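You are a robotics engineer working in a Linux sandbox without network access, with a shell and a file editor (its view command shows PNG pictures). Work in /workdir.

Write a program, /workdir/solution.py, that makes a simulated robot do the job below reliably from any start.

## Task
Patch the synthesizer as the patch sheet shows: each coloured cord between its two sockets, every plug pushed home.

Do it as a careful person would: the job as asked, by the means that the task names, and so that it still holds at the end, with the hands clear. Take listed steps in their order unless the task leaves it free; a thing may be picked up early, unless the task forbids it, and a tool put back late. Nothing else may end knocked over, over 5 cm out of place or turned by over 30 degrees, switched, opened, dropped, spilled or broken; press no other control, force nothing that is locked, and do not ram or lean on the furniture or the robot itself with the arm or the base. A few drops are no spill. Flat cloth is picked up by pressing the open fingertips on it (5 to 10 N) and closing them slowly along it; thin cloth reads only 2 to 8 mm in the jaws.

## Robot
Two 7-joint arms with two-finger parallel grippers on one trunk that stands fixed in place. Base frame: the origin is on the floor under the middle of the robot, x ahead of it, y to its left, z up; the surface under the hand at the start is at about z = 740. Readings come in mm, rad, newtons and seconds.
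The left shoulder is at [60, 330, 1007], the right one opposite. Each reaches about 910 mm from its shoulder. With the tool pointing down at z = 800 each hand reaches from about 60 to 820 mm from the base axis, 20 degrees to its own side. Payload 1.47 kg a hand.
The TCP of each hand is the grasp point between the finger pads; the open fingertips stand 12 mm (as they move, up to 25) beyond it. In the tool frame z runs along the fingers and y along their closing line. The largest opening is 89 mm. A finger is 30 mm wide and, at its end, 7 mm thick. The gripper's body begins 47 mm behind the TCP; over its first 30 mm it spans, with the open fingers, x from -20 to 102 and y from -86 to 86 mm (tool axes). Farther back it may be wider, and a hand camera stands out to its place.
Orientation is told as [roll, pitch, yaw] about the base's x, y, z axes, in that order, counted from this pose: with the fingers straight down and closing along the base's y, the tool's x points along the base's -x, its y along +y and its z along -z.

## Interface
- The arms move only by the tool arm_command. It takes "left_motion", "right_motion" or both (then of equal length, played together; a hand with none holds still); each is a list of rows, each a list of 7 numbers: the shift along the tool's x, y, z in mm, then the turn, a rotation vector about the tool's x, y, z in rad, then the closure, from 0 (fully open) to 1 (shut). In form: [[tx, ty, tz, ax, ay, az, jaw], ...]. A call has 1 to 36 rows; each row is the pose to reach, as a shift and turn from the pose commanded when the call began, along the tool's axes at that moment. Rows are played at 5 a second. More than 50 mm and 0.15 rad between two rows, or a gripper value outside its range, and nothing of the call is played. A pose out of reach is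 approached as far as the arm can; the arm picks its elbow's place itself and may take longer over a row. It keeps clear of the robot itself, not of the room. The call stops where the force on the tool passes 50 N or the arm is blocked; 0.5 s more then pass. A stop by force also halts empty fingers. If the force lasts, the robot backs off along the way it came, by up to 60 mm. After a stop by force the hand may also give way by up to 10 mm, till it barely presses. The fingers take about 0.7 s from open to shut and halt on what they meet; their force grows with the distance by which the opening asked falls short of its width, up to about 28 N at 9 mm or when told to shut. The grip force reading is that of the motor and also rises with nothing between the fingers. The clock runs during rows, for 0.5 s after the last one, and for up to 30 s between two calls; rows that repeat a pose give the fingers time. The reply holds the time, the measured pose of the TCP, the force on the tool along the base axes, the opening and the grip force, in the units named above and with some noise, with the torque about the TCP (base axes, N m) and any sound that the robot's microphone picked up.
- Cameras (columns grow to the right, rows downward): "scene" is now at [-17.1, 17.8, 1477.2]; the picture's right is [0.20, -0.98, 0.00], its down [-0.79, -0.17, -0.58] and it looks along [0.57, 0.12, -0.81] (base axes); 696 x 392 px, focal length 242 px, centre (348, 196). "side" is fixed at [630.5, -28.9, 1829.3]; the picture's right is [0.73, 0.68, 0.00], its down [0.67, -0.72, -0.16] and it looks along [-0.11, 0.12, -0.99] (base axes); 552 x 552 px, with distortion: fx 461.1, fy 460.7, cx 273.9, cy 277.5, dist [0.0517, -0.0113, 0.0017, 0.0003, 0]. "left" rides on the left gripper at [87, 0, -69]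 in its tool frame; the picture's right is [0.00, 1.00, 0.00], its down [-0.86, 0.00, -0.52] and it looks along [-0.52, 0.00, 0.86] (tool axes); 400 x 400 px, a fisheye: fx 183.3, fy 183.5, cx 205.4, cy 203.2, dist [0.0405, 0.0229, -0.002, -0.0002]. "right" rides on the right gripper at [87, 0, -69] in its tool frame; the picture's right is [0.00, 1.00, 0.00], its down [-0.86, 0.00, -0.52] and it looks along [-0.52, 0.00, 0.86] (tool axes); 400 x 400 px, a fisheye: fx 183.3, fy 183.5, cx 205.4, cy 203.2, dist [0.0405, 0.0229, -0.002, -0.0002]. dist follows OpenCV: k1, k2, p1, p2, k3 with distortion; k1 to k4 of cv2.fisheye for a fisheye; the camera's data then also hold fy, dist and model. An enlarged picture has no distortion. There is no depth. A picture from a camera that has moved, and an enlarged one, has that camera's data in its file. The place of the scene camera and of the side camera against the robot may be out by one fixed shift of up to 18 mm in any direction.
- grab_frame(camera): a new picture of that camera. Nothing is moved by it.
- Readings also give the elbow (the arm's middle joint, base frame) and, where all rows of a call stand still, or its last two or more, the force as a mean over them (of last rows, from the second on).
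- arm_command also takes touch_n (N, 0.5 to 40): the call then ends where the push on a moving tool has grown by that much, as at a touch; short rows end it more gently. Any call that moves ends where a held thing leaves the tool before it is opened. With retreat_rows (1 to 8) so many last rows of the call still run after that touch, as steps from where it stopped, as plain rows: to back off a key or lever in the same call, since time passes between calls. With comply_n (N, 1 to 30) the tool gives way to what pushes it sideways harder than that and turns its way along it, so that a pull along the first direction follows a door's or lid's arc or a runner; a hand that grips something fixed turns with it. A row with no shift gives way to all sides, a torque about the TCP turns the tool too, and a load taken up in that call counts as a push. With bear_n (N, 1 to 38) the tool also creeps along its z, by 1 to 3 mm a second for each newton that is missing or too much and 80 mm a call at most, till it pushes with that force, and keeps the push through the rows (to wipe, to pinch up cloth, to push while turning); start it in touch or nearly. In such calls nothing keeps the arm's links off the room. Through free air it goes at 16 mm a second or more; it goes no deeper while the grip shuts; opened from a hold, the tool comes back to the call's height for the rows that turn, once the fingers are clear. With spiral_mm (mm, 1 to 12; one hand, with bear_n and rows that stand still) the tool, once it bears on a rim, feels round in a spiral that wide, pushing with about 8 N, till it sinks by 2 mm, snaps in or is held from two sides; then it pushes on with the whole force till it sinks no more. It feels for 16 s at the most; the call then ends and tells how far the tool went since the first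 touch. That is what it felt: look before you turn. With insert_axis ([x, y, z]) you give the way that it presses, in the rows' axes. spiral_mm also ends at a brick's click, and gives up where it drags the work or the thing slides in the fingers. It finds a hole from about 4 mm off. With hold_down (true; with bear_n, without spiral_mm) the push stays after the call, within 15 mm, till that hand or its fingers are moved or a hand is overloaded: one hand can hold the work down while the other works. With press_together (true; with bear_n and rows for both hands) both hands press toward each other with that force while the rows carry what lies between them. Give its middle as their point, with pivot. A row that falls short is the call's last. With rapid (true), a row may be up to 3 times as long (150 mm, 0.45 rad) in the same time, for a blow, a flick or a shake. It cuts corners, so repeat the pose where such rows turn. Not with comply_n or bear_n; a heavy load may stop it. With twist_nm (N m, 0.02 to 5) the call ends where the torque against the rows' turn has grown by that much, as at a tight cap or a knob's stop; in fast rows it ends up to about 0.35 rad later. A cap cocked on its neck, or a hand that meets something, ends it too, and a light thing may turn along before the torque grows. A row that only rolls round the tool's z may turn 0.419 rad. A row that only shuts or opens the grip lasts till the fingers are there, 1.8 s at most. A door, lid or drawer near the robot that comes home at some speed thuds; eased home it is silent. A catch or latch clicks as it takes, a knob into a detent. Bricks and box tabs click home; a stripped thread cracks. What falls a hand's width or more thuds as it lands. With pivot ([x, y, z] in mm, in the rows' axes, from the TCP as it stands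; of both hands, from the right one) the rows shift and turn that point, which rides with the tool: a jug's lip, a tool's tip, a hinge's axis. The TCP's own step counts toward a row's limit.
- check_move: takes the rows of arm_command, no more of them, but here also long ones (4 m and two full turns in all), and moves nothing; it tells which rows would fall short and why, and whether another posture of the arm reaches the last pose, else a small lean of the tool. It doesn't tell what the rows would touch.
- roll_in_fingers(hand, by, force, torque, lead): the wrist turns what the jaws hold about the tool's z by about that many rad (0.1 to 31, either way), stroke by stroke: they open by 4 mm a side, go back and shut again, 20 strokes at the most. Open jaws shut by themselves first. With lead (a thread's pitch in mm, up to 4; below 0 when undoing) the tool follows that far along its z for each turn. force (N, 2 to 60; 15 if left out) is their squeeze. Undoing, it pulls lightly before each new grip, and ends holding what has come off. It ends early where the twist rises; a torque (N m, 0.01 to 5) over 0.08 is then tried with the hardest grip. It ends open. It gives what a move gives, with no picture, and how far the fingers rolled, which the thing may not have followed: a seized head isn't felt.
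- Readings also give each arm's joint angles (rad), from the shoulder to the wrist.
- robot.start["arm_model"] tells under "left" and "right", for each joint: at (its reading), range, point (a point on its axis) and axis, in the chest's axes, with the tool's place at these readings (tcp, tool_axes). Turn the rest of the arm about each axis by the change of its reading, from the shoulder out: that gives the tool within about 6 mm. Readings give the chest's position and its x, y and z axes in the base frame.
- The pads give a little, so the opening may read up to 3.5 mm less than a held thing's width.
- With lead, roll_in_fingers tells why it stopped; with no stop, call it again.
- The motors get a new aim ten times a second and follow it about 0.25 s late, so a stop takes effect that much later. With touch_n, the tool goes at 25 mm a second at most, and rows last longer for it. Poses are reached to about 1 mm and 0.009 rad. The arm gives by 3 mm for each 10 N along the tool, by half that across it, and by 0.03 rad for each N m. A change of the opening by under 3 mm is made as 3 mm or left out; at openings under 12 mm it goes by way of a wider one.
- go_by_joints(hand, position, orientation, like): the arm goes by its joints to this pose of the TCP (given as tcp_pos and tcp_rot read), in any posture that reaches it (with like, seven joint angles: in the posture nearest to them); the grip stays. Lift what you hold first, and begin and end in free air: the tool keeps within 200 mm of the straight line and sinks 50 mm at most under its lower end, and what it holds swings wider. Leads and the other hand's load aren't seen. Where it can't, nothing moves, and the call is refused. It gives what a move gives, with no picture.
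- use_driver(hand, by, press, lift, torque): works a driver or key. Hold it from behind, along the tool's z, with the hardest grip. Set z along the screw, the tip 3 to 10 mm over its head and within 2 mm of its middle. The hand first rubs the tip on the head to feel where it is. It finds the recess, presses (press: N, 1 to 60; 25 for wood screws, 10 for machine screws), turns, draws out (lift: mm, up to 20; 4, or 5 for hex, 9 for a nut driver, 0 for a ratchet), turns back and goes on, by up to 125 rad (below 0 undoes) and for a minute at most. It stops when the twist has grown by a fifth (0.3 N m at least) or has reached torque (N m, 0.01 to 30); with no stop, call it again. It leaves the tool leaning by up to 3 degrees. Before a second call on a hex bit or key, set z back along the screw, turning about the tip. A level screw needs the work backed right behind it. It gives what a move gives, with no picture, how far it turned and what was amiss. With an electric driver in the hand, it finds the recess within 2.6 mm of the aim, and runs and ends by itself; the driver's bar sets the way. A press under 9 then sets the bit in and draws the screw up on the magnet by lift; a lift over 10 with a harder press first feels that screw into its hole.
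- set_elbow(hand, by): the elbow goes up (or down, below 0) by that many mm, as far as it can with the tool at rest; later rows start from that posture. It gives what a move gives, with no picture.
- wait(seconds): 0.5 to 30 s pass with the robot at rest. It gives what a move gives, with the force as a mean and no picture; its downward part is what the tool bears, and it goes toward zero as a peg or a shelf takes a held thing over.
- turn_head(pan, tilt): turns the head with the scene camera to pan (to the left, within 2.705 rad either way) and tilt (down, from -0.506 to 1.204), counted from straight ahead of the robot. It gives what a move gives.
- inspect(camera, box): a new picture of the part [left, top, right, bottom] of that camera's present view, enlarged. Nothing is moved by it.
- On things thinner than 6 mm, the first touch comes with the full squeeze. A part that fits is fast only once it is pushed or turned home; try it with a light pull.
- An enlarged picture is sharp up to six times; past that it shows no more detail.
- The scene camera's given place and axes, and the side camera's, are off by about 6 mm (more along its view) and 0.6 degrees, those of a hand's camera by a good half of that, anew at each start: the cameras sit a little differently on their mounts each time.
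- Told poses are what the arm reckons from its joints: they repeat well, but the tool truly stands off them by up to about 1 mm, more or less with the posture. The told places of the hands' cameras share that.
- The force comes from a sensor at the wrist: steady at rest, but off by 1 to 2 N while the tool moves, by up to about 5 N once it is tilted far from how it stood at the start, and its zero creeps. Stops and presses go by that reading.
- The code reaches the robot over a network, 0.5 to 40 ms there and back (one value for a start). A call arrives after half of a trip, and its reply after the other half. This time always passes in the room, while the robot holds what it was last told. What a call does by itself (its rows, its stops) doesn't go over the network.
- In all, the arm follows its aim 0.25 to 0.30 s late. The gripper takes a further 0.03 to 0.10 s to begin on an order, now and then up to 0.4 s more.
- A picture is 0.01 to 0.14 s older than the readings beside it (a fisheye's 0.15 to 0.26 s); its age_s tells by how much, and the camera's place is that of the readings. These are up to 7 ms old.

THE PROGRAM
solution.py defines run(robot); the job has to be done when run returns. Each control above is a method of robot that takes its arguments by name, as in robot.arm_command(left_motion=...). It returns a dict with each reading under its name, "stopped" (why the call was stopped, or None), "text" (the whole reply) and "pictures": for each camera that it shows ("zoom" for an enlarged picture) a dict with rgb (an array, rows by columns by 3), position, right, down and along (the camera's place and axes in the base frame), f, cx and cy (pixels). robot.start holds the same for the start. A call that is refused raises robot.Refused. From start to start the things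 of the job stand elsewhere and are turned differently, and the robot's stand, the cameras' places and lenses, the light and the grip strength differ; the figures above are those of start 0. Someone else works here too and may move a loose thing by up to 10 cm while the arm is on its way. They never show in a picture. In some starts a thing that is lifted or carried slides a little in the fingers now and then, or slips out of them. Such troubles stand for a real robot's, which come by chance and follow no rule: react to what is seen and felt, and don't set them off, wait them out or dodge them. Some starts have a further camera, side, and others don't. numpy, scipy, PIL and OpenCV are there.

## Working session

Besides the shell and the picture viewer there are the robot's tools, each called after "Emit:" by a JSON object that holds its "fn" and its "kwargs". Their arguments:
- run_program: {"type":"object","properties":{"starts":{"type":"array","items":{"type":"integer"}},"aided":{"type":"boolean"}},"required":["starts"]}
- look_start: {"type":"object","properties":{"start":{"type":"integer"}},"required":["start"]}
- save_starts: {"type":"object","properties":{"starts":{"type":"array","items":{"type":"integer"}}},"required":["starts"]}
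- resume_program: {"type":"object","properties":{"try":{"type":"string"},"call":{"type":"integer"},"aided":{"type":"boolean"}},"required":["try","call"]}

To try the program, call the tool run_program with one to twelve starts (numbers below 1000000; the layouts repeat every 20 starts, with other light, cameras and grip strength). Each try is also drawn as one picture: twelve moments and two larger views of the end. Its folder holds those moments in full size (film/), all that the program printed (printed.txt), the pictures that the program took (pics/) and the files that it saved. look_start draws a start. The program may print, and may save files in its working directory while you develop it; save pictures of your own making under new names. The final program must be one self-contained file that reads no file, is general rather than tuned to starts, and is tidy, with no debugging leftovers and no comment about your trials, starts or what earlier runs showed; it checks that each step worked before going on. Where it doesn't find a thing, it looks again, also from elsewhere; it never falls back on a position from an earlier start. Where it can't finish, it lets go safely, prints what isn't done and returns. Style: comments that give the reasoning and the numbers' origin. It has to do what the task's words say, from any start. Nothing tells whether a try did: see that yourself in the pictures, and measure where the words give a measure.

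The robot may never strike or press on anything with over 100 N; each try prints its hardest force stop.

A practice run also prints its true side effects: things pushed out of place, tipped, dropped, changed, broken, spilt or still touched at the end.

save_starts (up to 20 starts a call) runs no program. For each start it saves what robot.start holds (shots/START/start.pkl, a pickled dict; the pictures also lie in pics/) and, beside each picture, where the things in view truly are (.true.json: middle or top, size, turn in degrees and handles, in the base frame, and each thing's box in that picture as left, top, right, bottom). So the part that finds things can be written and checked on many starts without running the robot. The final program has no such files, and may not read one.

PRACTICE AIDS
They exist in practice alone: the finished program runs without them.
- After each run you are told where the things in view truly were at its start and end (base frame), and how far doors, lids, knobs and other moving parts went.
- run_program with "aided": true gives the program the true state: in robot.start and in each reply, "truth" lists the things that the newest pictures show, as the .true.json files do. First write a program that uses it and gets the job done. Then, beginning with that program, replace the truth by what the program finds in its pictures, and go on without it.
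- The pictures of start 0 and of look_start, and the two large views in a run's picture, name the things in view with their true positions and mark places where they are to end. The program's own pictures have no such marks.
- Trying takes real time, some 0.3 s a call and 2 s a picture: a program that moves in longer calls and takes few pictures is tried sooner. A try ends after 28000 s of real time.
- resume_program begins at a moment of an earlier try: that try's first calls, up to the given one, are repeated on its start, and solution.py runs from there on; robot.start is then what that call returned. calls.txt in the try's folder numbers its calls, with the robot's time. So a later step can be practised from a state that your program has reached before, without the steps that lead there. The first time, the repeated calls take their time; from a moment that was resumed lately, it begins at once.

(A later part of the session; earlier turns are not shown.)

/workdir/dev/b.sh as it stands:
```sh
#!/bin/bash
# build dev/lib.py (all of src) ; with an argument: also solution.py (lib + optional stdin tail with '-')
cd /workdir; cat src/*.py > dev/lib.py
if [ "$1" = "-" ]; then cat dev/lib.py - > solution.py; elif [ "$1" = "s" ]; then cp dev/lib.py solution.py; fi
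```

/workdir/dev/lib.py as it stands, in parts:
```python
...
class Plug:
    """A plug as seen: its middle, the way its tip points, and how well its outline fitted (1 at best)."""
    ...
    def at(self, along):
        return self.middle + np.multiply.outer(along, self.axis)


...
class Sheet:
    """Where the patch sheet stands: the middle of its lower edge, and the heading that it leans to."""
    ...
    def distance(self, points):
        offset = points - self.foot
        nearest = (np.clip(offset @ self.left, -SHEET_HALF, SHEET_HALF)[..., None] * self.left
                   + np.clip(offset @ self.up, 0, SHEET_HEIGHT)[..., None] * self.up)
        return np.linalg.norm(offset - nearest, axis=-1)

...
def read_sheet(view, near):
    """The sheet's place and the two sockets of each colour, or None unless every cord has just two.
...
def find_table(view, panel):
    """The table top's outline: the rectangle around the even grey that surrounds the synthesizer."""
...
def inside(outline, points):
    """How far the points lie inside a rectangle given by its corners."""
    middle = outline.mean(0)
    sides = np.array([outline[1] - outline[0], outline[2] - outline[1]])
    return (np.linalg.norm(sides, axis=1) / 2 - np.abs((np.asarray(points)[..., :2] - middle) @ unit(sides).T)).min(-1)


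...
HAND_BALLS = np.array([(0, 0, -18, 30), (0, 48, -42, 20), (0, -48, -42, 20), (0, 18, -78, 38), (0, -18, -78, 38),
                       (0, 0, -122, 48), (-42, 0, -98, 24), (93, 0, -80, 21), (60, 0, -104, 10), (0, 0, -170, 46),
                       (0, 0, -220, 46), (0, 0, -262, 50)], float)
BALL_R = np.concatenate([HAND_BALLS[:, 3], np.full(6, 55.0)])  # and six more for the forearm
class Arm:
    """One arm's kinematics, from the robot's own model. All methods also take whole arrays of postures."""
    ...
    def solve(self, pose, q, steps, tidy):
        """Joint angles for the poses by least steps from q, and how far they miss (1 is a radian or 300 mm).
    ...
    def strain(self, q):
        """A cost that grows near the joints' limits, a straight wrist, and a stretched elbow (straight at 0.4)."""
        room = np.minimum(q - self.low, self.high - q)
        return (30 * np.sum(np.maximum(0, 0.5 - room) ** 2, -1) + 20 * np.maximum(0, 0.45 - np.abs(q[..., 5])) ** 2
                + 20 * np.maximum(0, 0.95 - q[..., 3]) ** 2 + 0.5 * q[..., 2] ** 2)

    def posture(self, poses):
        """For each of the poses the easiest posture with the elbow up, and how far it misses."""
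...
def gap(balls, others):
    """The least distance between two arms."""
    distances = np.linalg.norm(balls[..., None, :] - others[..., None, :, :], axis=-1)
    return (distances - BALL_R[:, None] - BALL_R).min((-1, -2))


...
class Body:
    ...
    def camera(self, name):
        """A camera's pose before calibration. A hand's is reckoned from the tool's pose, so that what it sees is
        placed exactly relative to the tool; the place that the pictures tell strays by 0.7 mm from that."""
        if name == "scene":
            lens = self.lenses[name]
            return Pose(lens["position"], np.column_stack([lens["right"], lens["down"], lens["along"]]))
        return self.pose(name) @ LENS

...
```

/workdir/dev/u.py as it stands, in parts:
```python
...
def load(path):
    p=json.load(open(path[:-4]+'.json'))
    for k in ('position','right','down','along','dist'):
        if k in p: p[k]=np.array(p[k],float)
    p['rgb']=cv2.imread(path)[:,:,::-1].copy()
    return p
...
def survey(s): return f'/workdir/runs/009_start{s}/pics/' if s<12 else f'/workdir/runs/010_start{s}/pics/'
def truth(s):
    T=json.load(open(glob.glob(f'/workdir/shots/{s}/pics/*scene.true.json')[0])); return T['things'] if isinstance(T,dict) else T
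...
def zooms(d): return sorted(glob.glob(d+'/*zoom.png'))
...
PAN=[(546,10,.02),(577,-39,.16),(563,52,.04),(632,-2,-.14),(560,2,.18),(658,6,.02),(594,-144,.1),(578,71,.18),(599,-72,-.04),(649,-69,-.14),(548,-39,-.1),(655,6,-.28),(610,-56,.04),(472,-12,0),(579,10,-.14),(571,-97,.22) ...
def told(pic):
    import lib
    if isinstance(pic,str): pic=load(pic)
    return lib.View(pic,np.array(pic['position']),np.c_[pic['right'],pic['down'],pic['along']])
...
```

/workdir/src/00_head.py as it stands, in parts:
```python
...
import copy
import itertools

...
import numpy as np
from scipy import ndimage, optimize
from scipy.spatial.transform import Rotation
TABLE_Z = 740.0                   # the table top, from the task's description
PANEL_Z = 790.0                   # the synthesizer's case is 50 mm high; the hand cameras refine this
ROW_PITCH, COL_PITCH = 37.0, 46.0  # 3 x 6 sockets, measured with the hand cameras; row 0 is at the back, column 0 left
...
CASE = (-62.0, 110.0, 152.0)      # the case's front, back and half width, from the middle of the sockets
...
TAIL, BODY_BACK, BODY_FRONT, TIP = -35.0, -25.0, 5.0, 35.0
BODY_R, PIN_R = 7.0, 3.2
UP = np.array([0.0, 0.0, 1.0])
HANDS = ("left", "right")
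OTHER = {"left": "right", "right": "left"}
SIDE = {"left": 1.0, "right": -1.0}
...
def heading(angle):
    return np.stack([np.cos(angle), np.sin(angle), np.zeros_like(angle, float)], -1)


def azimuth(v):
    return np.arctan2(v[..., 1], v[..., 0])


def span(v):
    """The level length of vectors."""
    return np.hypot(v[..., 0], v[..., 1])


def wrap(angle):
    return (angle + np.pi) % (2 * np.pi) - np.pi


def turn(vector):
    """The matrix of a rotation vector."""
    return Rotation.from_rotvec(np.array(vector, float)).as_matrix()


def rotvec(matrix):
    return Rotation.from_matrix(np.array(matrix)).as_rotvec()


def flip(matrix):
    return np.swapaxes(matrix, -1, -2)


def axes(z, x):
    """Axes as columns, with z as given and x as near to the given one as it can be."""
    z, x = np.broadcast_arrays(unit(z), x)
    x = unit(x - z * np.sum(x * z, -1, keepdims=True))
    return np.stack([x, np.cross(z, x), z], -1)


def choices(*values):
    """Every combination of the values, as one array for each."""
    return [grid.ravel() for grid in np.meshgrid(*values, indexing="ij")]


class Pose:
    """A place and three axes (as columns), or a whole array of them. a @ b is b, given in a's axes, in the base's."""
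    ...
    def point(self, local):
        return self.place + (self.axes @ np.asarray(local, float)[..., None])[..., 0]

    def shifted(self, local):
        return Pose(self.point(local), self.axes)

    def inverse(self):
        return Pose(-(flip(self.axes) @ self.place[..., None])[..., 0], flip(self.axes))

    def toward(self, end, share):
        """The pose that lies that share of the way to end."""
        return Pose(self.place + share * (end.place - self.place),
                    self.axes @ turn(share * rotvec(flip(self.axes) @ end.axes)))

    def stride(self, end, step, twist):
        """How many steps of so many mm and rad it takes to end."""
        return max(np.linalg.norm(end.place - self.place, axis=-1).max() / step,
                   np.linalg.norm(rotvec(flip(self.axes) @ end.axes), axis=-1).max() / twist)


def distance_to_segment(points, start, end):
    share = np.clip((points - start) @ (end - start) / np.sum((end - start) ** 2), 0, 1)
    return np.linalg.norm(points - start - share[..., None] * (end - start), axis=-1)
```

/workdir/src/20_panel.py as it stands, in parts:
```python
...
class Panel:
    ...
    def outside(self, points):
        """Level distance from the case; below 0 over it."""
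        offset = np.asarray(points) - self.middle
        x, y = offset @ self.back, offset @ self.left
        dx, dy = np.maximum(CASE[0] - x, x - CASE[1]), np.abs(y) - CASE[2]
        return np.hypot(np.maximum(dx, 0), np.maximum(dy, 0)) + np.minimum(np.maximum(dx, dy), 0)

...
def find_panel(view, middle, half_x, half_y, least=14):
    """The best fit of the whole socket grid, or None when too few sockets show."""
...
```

```bash
cd /workdir && cat > src/60_plan.py <<'E'
# ---------------------------------------------------------------------------------------------------- planning

# The picker's 30 mm wide fingers cover the pin from 5 mm before the body on. Shut, they end 25.3 mm beyond the TCP,
# so that they stay just off the table with the pin's axis 20.5 mm beyond it.
PINCH, PINCH_DEPTH, FINGER_LENGTH = 25.0, 20.5, 25.3
# The setter holds the body's back 20 mm, which keeps its fingertips 10 mm off the panel and leaves the cord 40 mm
# to bend out under the palm.
PAD_ON_PLUG, PAD_ON_TOOL = -14.0, 16.0
TETHER = 190.0   # how far apart two plugs' tails may be, 25 mm up the cord each: 267 mm of cord, less 25 to spare
DANGLE_Z = 1060.0  # with one plug this high the other hangs free
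NO_WAY = 40.0    # a cost from which on a move is not tried


def worse(value, good, bad):
    """A cost that is 0 up to good and grows as a square, to NO_WAY at bad."""
    return NO_WAY * np.maximum(0, (value - good) / (bad - good)) ** 2


def pinch_pose(plug, facing, lean, floor):
    """The picker's pose on a lying plug's pin. Its camera is on the cord's side for facing = 1, on the tip's for -1;
    its top leans toward the tip by lean."""
    ahead = heading(azimuth(plug.axis))
    down = -np.multiply.outer(np.cos(lean), UP) - np.multiply.outer(np.sin(lean), ahead)
    pose = Pose(plug.at(PINCH) - PINCH_DEPTH * down, axes(down, -np.multiply.outer(facing, ahead)))
    corner = pose.place[..., 2] - FINGER_LENGTH * np.cos(lean) - 15 * np.abs(np.sin(lean))
    return pose + np.multiply.outer(np.maximum(0, floor + 1.2 - corner), UP)


def pinched(tool, plug, side):
    """The plug's pose in the picker's axes once the jaws have centred it. A plug's z points to its tip; its x is the
    side that the setter's camera will be on, here that of the picker's +y or -y."""
    middle, axis = tool.inverse().point(plug.middle), plug.axis @ tool.axes
    return Pose(middle * [1, 0, 1], axes(axis * [1, 0, 1], np.multiply.outer(side, [0, 1, 0])))


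def grip_pose(lean):
    """The setter's pose in the plug's axes. Leaning toward the shoulder gives 270 mm more reach a radian."""
    return Pose(PAD_ON_PLUG * UP, turn(np.multiply.outer(lean, [0, 1, 0]))).shifted(-PAD_ON_TOOL * UP)


def upright(socket, height, yaw):
    """The pose of a plug whose tip is so high over a socket."""
    return Pose(socket + (height + TIP) * UP, axes(-UP, heading(yaw)))


def approach(plug_pose, lean):
    """The setter's way onto a plug, from the upper side so that the cord is brushed down: wait, look, near, hold."""
    return [plug_pose.shifted(offset) @ grip_pose(lean) for offset in ([55, 0, -100], [25, 0, -45], [8, 0, -8], [0, 0, 0])]


def withdrawal(tool):
    """The picker's way off a plug that it has handed over."""
    return [tool.shifted(-70 * UP), tool.shifted(-120 * UP) + np.multiply.outer(np.maximum(0, 1000 - tool.place[..., 2]), UP)]


class Planner:
    """Chooses among many ways of doing each step by following them all with the arms' models."""

    def __init__(self, arms, room):
        self.arms, self.room = arms, room
        # Parked, the hands are out of the head camera's way and of each other's.
        self.park = {hand: arms[hand].posture(Pose([340, 430 * SIDE[hand], 1080], axes(-UP, heading(0.0))))[0]
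                     for hand in HANDS}

    def reach(self, hand, points):
        return span(points - self.arms[hand].shoulder)

    def raised(self, hand, pose, z):
        """The pose lifted to z and drawn in as far as the reach shrinks: 715 mm at z = 850, 610 at 1100."""
        out = pose.place - self.arms[hand].shoulder
        excess = np.maximum(0, span(out) - np.interp(z, (850, 1100), (690, 570)))
        return pose + (np.multiply.outer(z - pose.place[..., 2], UP) - excess[..., None] * heading(azimuth(out)))

    def cost(self, hand, q, miss):
        balls = self.arms[hand].balls(q)
        parked = self.arms[OTHER[hand]].balls(self.park[OTHER[hand]])
        return (self.arms[hand].strain(q) + worse(miss, 0.002, 0.01) + self.room.crowding(balls)
                + worse(gap(balls, parked), 40, 0))

    def follow(self, hand, poses, q=None):
        """Follow the poses from the postures q, or from the best for the first pose. Gives the postures at all the
        poses and the cost of the worst moment."""
        arm = self.arms[hand]
        q, miss = arm.posture(poses[0]) if q is None else (q, 0.0)
        postures, cost = [q], self.cost(hand, q, miss)
        for start, end in zip(poses, poses[1:]):
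            count = int(np.ceil(start.stride(end, 80, 0.35) + 1e-6))
            for share in np.arange(1, count + 1) / count:
                pose = start.toward(end, share)
                q, miss = arm.solve(pose, np.broadcast_to(q, (*pose.place.shape[:-1], 7)), 4, 0.1)
                cost = np.maximum(cost, self.cost(hand, q, miss))
            postures.append(q)
        return postures, cost

    def picks(self, hand, plug, tethered):
        """The ways to pinch a plug and to lift it, the best for each way that the hand can face."""
        slope = -np.arcsin(plug.axis[2])
        facing, extra = choices((1.0, -1.0), (0.0, 0.2, -0.2))
        lean = np.clip(np.clip(slope, -0.3, 0.3) + extra, -0.35, 0.35)
        grasp = pinch_pose(plug, facing, lean, self.room.floor(plug.at(PINCH)))
        path = [self.raised(hand, grasp, 940.0), grasp.shifted(-60 * UP), grasp]
        if tethered:
            path.append(grasp + 45 * UP)
        else:
            # The cord is drawn out from under whatever lies on it, then lifted till its other end hangs free, and
            # taken to the front along the case's side.
            panel = self.room.panel
            path.append(grasp + (30 * heading(azimuth(plug.axis)) + 45 * UP))
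            path.append(self.raised(hand, grasp + -60 * panel.back, DANGLE_Z))
            behind = np.maximum(0, (path[-1].place - panel.middle) @ panel.back - CASE[0] + 140)
            path.append(path[-1] + -np.multiply.outer(behind, panel.back))
        postures, cost = self.follow(hand, path)
        cost = cost + 10 * np.abs(lean - slope)
        best = {min(np.flatnonzero(facing == way), key=cost.__getitem__) for way in (1, -1)}
        return [Plan(cost=cost[i], picker=hand, facing=facing[i], extra=extra[i], above=postures[0][i], grasp=grasp[i],
                     lift=[pose[i] for pose in path[3:]], lifted=postures[-1][i]) for i in best if cost[i] < NO_WAY]

    def landing(self, socket, partner, colour):
        """The heading from a socket in which the cord's other plug had best lie, and its cost. That plug has to be
        on free table, within reach of a hand whose fellow reaches the partner socket."""
        room = self.room
        ways = np.arange(36) * np.pi / 18
        line = room.panel.socket(*socket) + np.multiply.outer([125, 160, 195, 230], heading(ways))
        line[..., 2] = TABLE_Z
        reach = np.min([worse(self.reach(hand, line[2]), 600, 900) + worse(self.reach(hand, line[2]), 330, 150)
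                        + worse(self.reach(OTHER[hand], room.panel.socket(*partner)), 690, 800) for hand in HANDS], 0)
        cost = (reach + worse(room.panel.outside(line[0]), 80, -40) + worse(inside(room.table, line[-1]), 60, -20)
                + worse(room.sheet.distance(line[-1]), 200, 50) + worse(room.free(line, colour).min(0), 50, -70)
                + np.cos(ways - room.panel.yaw) + 1)
        return ways[cost.argmin()], cost.min()

    def insertions(self, hand, socket, cord_way, height):
        """The ways to hold a plug over and in a socket; its cord leaves the hand on the side away from the camera."""
        yaw, lean = choices(np.arange(18) * np.pi / 9, (0.0, 0.15, -0.15, 0.3, -0.3))
        place = self.room.panel.socket(*socket)
        path = [upright(place, h, yaw) @ grip_pose(lean) for h in (height, BODY_FRONT - TIP)]
        postures, cost = self.follow(hand, path)
        cost = cost + 8 * np.abs(lean) + worse(np.abs(wrap(yaw + np.pi - cord_way)), 0.5, 6.0)
        best = np.argsort(cost)[:16]
        best = best[cost[best] < NO_WAY]
        return yaw[best], lean[best], postures[0][best], cost[best]

    def meetings(self, anchor):
        """Poses of a plug for the hand-over, and their costs. It points down at a slant so that its cord hangs to
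        one side; a cord that is fast at anchor has to lead there."""
        if anchor is None:
            x, y, way = choices((320, 400, 480), (-200, -70, 70, 200), np.arange(12) * np.pi / 6)
            places = np.column_stack([x, y, np.full(len(x), DANGLE_Z - 40)])
        else:
            radius, z, around, aside = choices((130, 170, 210), (860, 900), np.arange(18) * np.pi / 9, (-0.6, 0, 0.6))
            places, way = anchor + radius[:, None] * heading(around), around + aside
            places[:, 2] = z
        poses = Pose(places, axes(np.sin(0.6) * heading(way) - np.cos(0.6) * UP, UP))
        if anchor is None:
            cost = worse(self.room.panel.outside(places - 60 * heading(way)), 70, 0)
        else:
            cost = (worse(np.linalg.norm(poses.point((TAIL - 25) * UP) - anchor, axis=1), TETHER - 15, TETHER + 15)
                    + worse(self.room.panel.outside(places), 70, -40) + 2 * np.abs(aside))
        return poses[cost < NO_WAY / 2], cost[cost < NO_WAY / 2]

    def transfer(self, pick, plug, socket, anchor, cord_way):
        """The best way from a pick to a socket, or None. cord_way is the heading from the socket to the anchor, or
        to where the other plug is to lie."""
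        picker, setter = pick.picker, OTHER[pick.picker]
        place = self.room.panel.socket(*socket)
        height = self.room.hurdle(socket, cord_way if anchor is None else None)
        yaw, lean, over, set_cost = self.insertions(setter, socket, cord_way, height)
        poses, cost = self.meetings(anchor)
        if not len(yaw) or not len(cost):
            return None
        index, side = choices(np.arange(len(cost)), (1.0, -1.0))
        offer = poses[index] @ pinched(pick.grasp, plug, side).inverse()
        (_, offered, *_), pick_cost = self.follow(picker, [pick.lift[-1], offer, *withdrawal(offer)], pick.lifted)
        pick_cost = pick_cost + cost[index] + np.linalg.norm(offer.place - pick.lift[-1].place, axis=1) / 400

        m, s = choices(np.argsort(pick_cost)[:50], np.arange(len(yaw)))
        meeting = poses[index[m]]
        if anchor is None:  # the dangling plug touches down tip first 230 mm out, and topples as the hand goes on
            via = upright(place + 280 * heading(cord_way), DANGLE_Z - 110 - PANEL_Z, yaw[s])
        else:
            via = meeting.toward(upright(place, height, yaw[s]), 0.6)
            via = Pose(meeting.place * [1, 1, 0] + upright(place, height, 0.0).place * UP, via.axes)
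        path = [upright(place, height, yaw[s]) @ grip_pose(lean[s]), via @ grip_pose(lean[s]),
                *approach(meeting, lean[s])[::-1]]
        postures, carry_cost = self.follow(setter, path, over[s])
        apart = np.min([gap(self.arms[setter].balls(q), self.arms[picker].balls(offered[m])) for q in postures[2:]], 0)
        total = (pick.cost + pick_cost[m] + set_cost[s] + carry_cost + worse(apart, 9, 0)
                 + np.linalg.norm(rotvec(flip(meeting.axes) @ path[0].axes), axis=1) / 2)
        i = total.argmin()
        if total[i] > NO_WAY:
            return None
        return Plan(**{**vars(pick), "cost": total[i]}, plug=plug, socket=socket, side=side[m[i]], meeting=meeting[i],
                    wait=postures[-1][i], lean=lean[s[i]], yaw=yaw[s[i]], via=via[i], height=height)

    def move_over(self, pick, plug, socket, way):
        """The best way to lay a plug down where the other hand reaches it, or None. A cord that is fast in a socket
        is laid from there along the heading way; a free one is laid out in front of the case."""
        hand, room = pick.picker, self.room
        if socket is not None:
            way, radius = choices(way + np.array([0, 0.3, -0.3]), (190, 205))
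            places = room.panel.socket(*socket) + radius[:, None] * heading(way)
            cost = np.arange(6) // 2 + (radius < 200) + worse(room.free(places, plug.colour), 50, -70)
            lead = 0
        else:
            x, y, way = choices(np.arange(280, 561, 40), (-180, -90, 0, 90), -np.pi / 2 + np.arange(-3, 4) * 0.3)
            places, way = np.column_stack([x, y * SIDE[hand], x * 0]), way * SIDE[hand]
            line = places - np.multiply.outer(np.arange(-40, 380, 30), heading(way))
            cost = (worse(self.reach(OTHER[hand], places), 540, 760) + worse(room.free(line, plug.colour).min(0), 40, -90)
                    + worse(inside(room.table, line).min(0), 70, 0) + worse(room.panel.outside(line).min(0), 70, 0))
            lead = 290
        places = places * [1, 1, 0] + (TABLE_Z + BODY_R + 2) * UP
        held = pinched(pick.grasp, plug, 1.0)
        down = Pose(places, axes(heading(way), np.cross(heading(way), UP) * np.sign(np.dot(
            np.cross(plug.axis, UP), pick.grasp.y)))) @ held.inverse()
        down = down + np.multiply.outer(np.maximum(0, TABLE_Z + 1.2 + FINGER_LENGTH + 15 * np.abs(down.x[:, 2])
                                                   - down.place[:, 2]), UP)
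        path = [down + 40 * UP, down]
        if lead:
            path.insert(0, down + (-lead * heading(way) + (DANGLE_Z - TABLE_Z - 30) * UP))
        total = pick.cost + cost + self.follow(hand, [pick.lift[-1], *path], pick.lifted)[1]
        i = total.argmin()
        if total[i] > NO_WAY:
            return None
        return Plan(**{**vars(pick), "cost": total[i]}, plug=plug, socket=None, lay=[pose[i] for pose in path])


E
cat > src/58_room.py <<'E'
# ---------------------------------------------------------------------------------------------------- the room

class Room:
    """What is known of the table and the things on it."""

    def __init__(self, panel, sheet, table):
        self.panel, self.sheet, self.table = panel, sheet, table
        self.plugged = {}  # socket: colour
        self.litter = {}   # colour: the points of the table where that cord was last seen

    def floor(self, point):
        return PANEL_Z if self.panel.outside(point) < 0 else TABLE_Z

    def anchor(self, socket):
        """Where the cord of a plug in this socket can first bend."""
        return self.panel.socket(*socket) + (BODY_FRONT - TAIL + 25) * UP

    def free(self, points, but):
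        """The level distance from the points to the nearest lying cord of any colour but one, up to 200 mm."""
        spots = np.vstack([[[1e4, 1e4]], *(spots for colour, spots in self.litter.items() if colour != but)])
        return np.minimum(spatial.cKDTree(spots).query(points[..., :2])[0], 200)

    def hurdle(self, socket, way):
        """How high the tip is carried to a socket. Plugs stand 40 mm high, but the lower a cord's first plug comes
        in, from the heading way, the less the other one is dragged after it."""
        if way is None:
            return 60.0
        place = self.panel.socket(*socket)
        near = [distance_to_segment(self.panel.socket(*s), place, place + 200 * heading(way)) for s in self.plugged]
        return 60.0 if min(near, default=99) < 26 else 30.0

    def crowding(self, balls):
        """The cost of an arm's nearness to the table, the case, its plugs, the sheet and the robot's trunk."""
        height, aside = balls[..., 2], self.panel.outside(balls)
        behind = (balls - self.panel.middle) @ self.panel.back > 1.5 * ROW_PITCH  # there the knobs stand, 20 mm high
        hard = np.minimum(height - TABLE_Z, np.hypot(np.maximum(aside, 0), np.maximum(height - PANEL_Z - 20 * behind, 0)))
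        for socket in self.plugged:
            place = self.panel.socket(*socket)
            hard = np.minimum(hard, distance_to_segment(balls, place, place + 25 * UP) + 2)
        trunk = (balls[..., 0] - BALL_R)[..., :len(HAND_BALLS)].min(-1)
        # The fingers' ball has to come close. For the rest of the arm, the cords that arch over the panel count too.
        arches = np.hypot(np.maximum(aside + 20, 0), np.maximum(height - PANEL_Z - 90, 0)) - BALL_R
        return (worse((hard - BALL_R)[..., 0], 5, -10) + worse((hard - BALL_R)[..., 1:].min(-1), 22, -8)
                + worse((self.sheet.distance(balls) - BALL_R).min(-1), 50, 10) + worse(trunk, 170, 90)
                + bool(self.plugged) * np.clip(-arches[..., 3:].min(-1) / 15, 0, 3))


E
sed -i 's/^from scipy import ndimage, optimize$/from scipy import ndimage, optimize, spatial/; s/^import itertools$/import itertools\nfrom types import SimpleNamespace as Plan/' src/00_head.py
cd dev && ./b.sh && cat > t19.py <<'E'
from u import *; from lib import *; import time,sys,os
S0=start(0); arms={h:Arm(S0['arm_model'][h],np.array(S0['chest position'])) for h in HANDS}
PATCH=dict(white=[(0,0),(0,1)],red=[(1,1),(0,2)],yellow=[(2,1),(0,4)],blue=[(2,2),(0,3)],green=[(2,3),(0,5)],orange=[(1,4),(1,5)],purple=[(1,0),(1,3)])
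def room_of(s):
    if os.path.exists(f'room{s}.pkl'): return pickle.load(open(f'room{s}.pkl','rb'))
    Z=zooms(survey(s)); P=find_panel(told(Z[2]),[630,-50],220,330); r=read_sheet(told(Z[3]),np.array([830,-30,740.]))
    sh=r[0] if r else Sheet([900,-120,740],0.); T=find_table(told(sorted(glob.glob(survey(s)+'00[1-9]_scene.png'))[0]),P)
    R=Room(P,sh,T); pickle.dump(R,open(f'room{s}.pkl','wb')); return R
def plugs_of(s):
    o=[]
    for x in truth(s):
        if 'plug' in x['name']:
            a=heading(np.radians(x['yaw']-90.)); o.append(Plug(x['name'].split()[0],x['centre'],a if a[0]<0 else -a))
    return o
def show(p,P): return 'None' if p is None else '%s c%.1f f%d x%.1f '%(p.picker[0],p.cost,p.facing,p.extra)+('H%s th%.0f s%d lean%.2f yaw%.0f'%(p.meeting.place.round(),np.degrees(azimuth(p.meeting.z)),p.side,p.lean,np.degrees(wrap(p.yaw))) if p.socket else 'lay %s'%p.lay[-1].place.round())
if __name__=='__main__':
  for s in map(int,sys.argv[1:]):
    R=room_of(s); P=Planner(arms,R); print('L',s,PAN[s])
    for pl in plugs_of(s)[::2]:
        t=time.time(); a,b=PATCH[pl.colour]; way,c=P.landing(a,b,pl.colour); o=[]
        for h in HANDS:
            if P.reach(h,pl.middle)>800: continue
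            for pk in P.picks(h,pl,False):
                p=P.transfer(pk,pl,a,None,way) if P.reach(OTHER[h],R.panel.socket(*a))<800 else None
                o.append(p or P.move_over(pk,pl,None,0))
        o=[p for p in o if p]; best=min(o,key=lambda p:p.cost+20*(not p.socket)) if o else None
        p2=Plug(pl.colour,R.panel.socket(*a)*[1,1,0]+170*heading(way)+747*UP,heading(way)); R.plugged[a]=pl.colour; o=[]
        for h in HANDS:
            if P.reach(h,p2.middle)>800 or P.reach(OTHER[h],R.panel.socket(*b))>800: continue
            for pk in P.picks(h,p2,True): o.append(P.transfer(pk,p2,b,R.anchor(a),azimuth(R.panel.socket(*a)-R.panel.socket(*b))))
        o=[p for p in o if p]; b2=min(o,key=lambda p:p.cost) if o else None; R.plugged[b]=pl.colour
        print(' ',pl.colour[0],'way%.0f c%.1f |'%(np.degrees(way),c),show(best,P),'|',show(b2,P),'%.0fs'%(time.time()-t),flush=True)
E
python3 t19.py 0 19
```

```text
L 0 (546, 10, 0.02)
  w way120 c0.7 | r c23.4 f1 x0.0 H[ 320.  -70. 1020.] th-120 s-1 lean0.00 yaw-100 | l c4.8 f1 x0.0 H[411. 126. 900.] th146 s1 lean0.00 yaw-20 7s
  r way180 c0.8 | r c2.3 f1 x0.0 H[ 320.  200. 1020.] th-120 s-1 lean0.00 yaw-40 | l c2.8 f1 x0.0 H[385. 137. 860.] th160 s-1 lean0.00 yaw-20 8s
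  y way180 c0.0 | l c2.3 f1 x0.0 H[ 320. -200. 1020.] th120 s1 lean0.00 yaw40 | r c2.2 f1 x0.0 H[377. -31. 900.] th-140 s-1 lean0.00 yaw-100 9s
  b way180 c0.0 | r c2.3 f1 x0.0 H[ 320.  200. 1020.] th-120 s-1 lean0.00 yaw-40 | r c2.3 f1 x0.0 H[378. -77. 900.] th-140 s-1 lean0.00 yaw-60 7s
  g way180 c0.0 | l c3.1 f1 x0.0 H[ 320.  200. 1020.] th120 s1 lean0.00 yaw40 | r c1.9 f1 x0.0 H[387. -58. 860.] th-160 s1 lean0.00 yaw-80 6s
L 19 (685, -163, 0.3)
  w way130 c0.6 | r c4.7 f1 x0.2 H[ 320. -200. 1020.] th-120 s-1 lean0.15 yaw-60 | l c4.5 f1 x0.0 H[516. -42. 900.] th146 s1 lean0.00 yaw-20 7s
  r way190 c1.1 | l c2.1 f1 x0.0 H[ 320.   70. 1020.] th120 s1 lean0.00 yaw40 | l c2.8 f1 x0.0 H[534.  12. 860.] th140 s-1 lean0.00 yaw0 8s
  y way190 c0.0 | r c3.3 f-1 x0.0 H[ 480. -200. 1020.] th0 s-1 lean0.15 yaw0 | l c3.0 f1 x0.0 H[499.   1. 860.] th140 s-1 lean0.00 yaw0 5s
  b way170 c0.1 | l c2.3 f1 x0.0 H[ 320.  -70. 1020.] th120 s1 lean0.00 yaw20 | l c2.6 f1 x0.0 H[513. -43. 860.] th140 s-1 lean0.00 yaw20 7s
  g way160 c0.6 | l c2.4 f1 x0.0 H[ 320.  200. 1020.] th120 s1 lean0.00 yaw20 | l c4.2 f1 x0.0 H[ 497. -138.  900.] th160 s1 lean0.00 yaw0 4s
```

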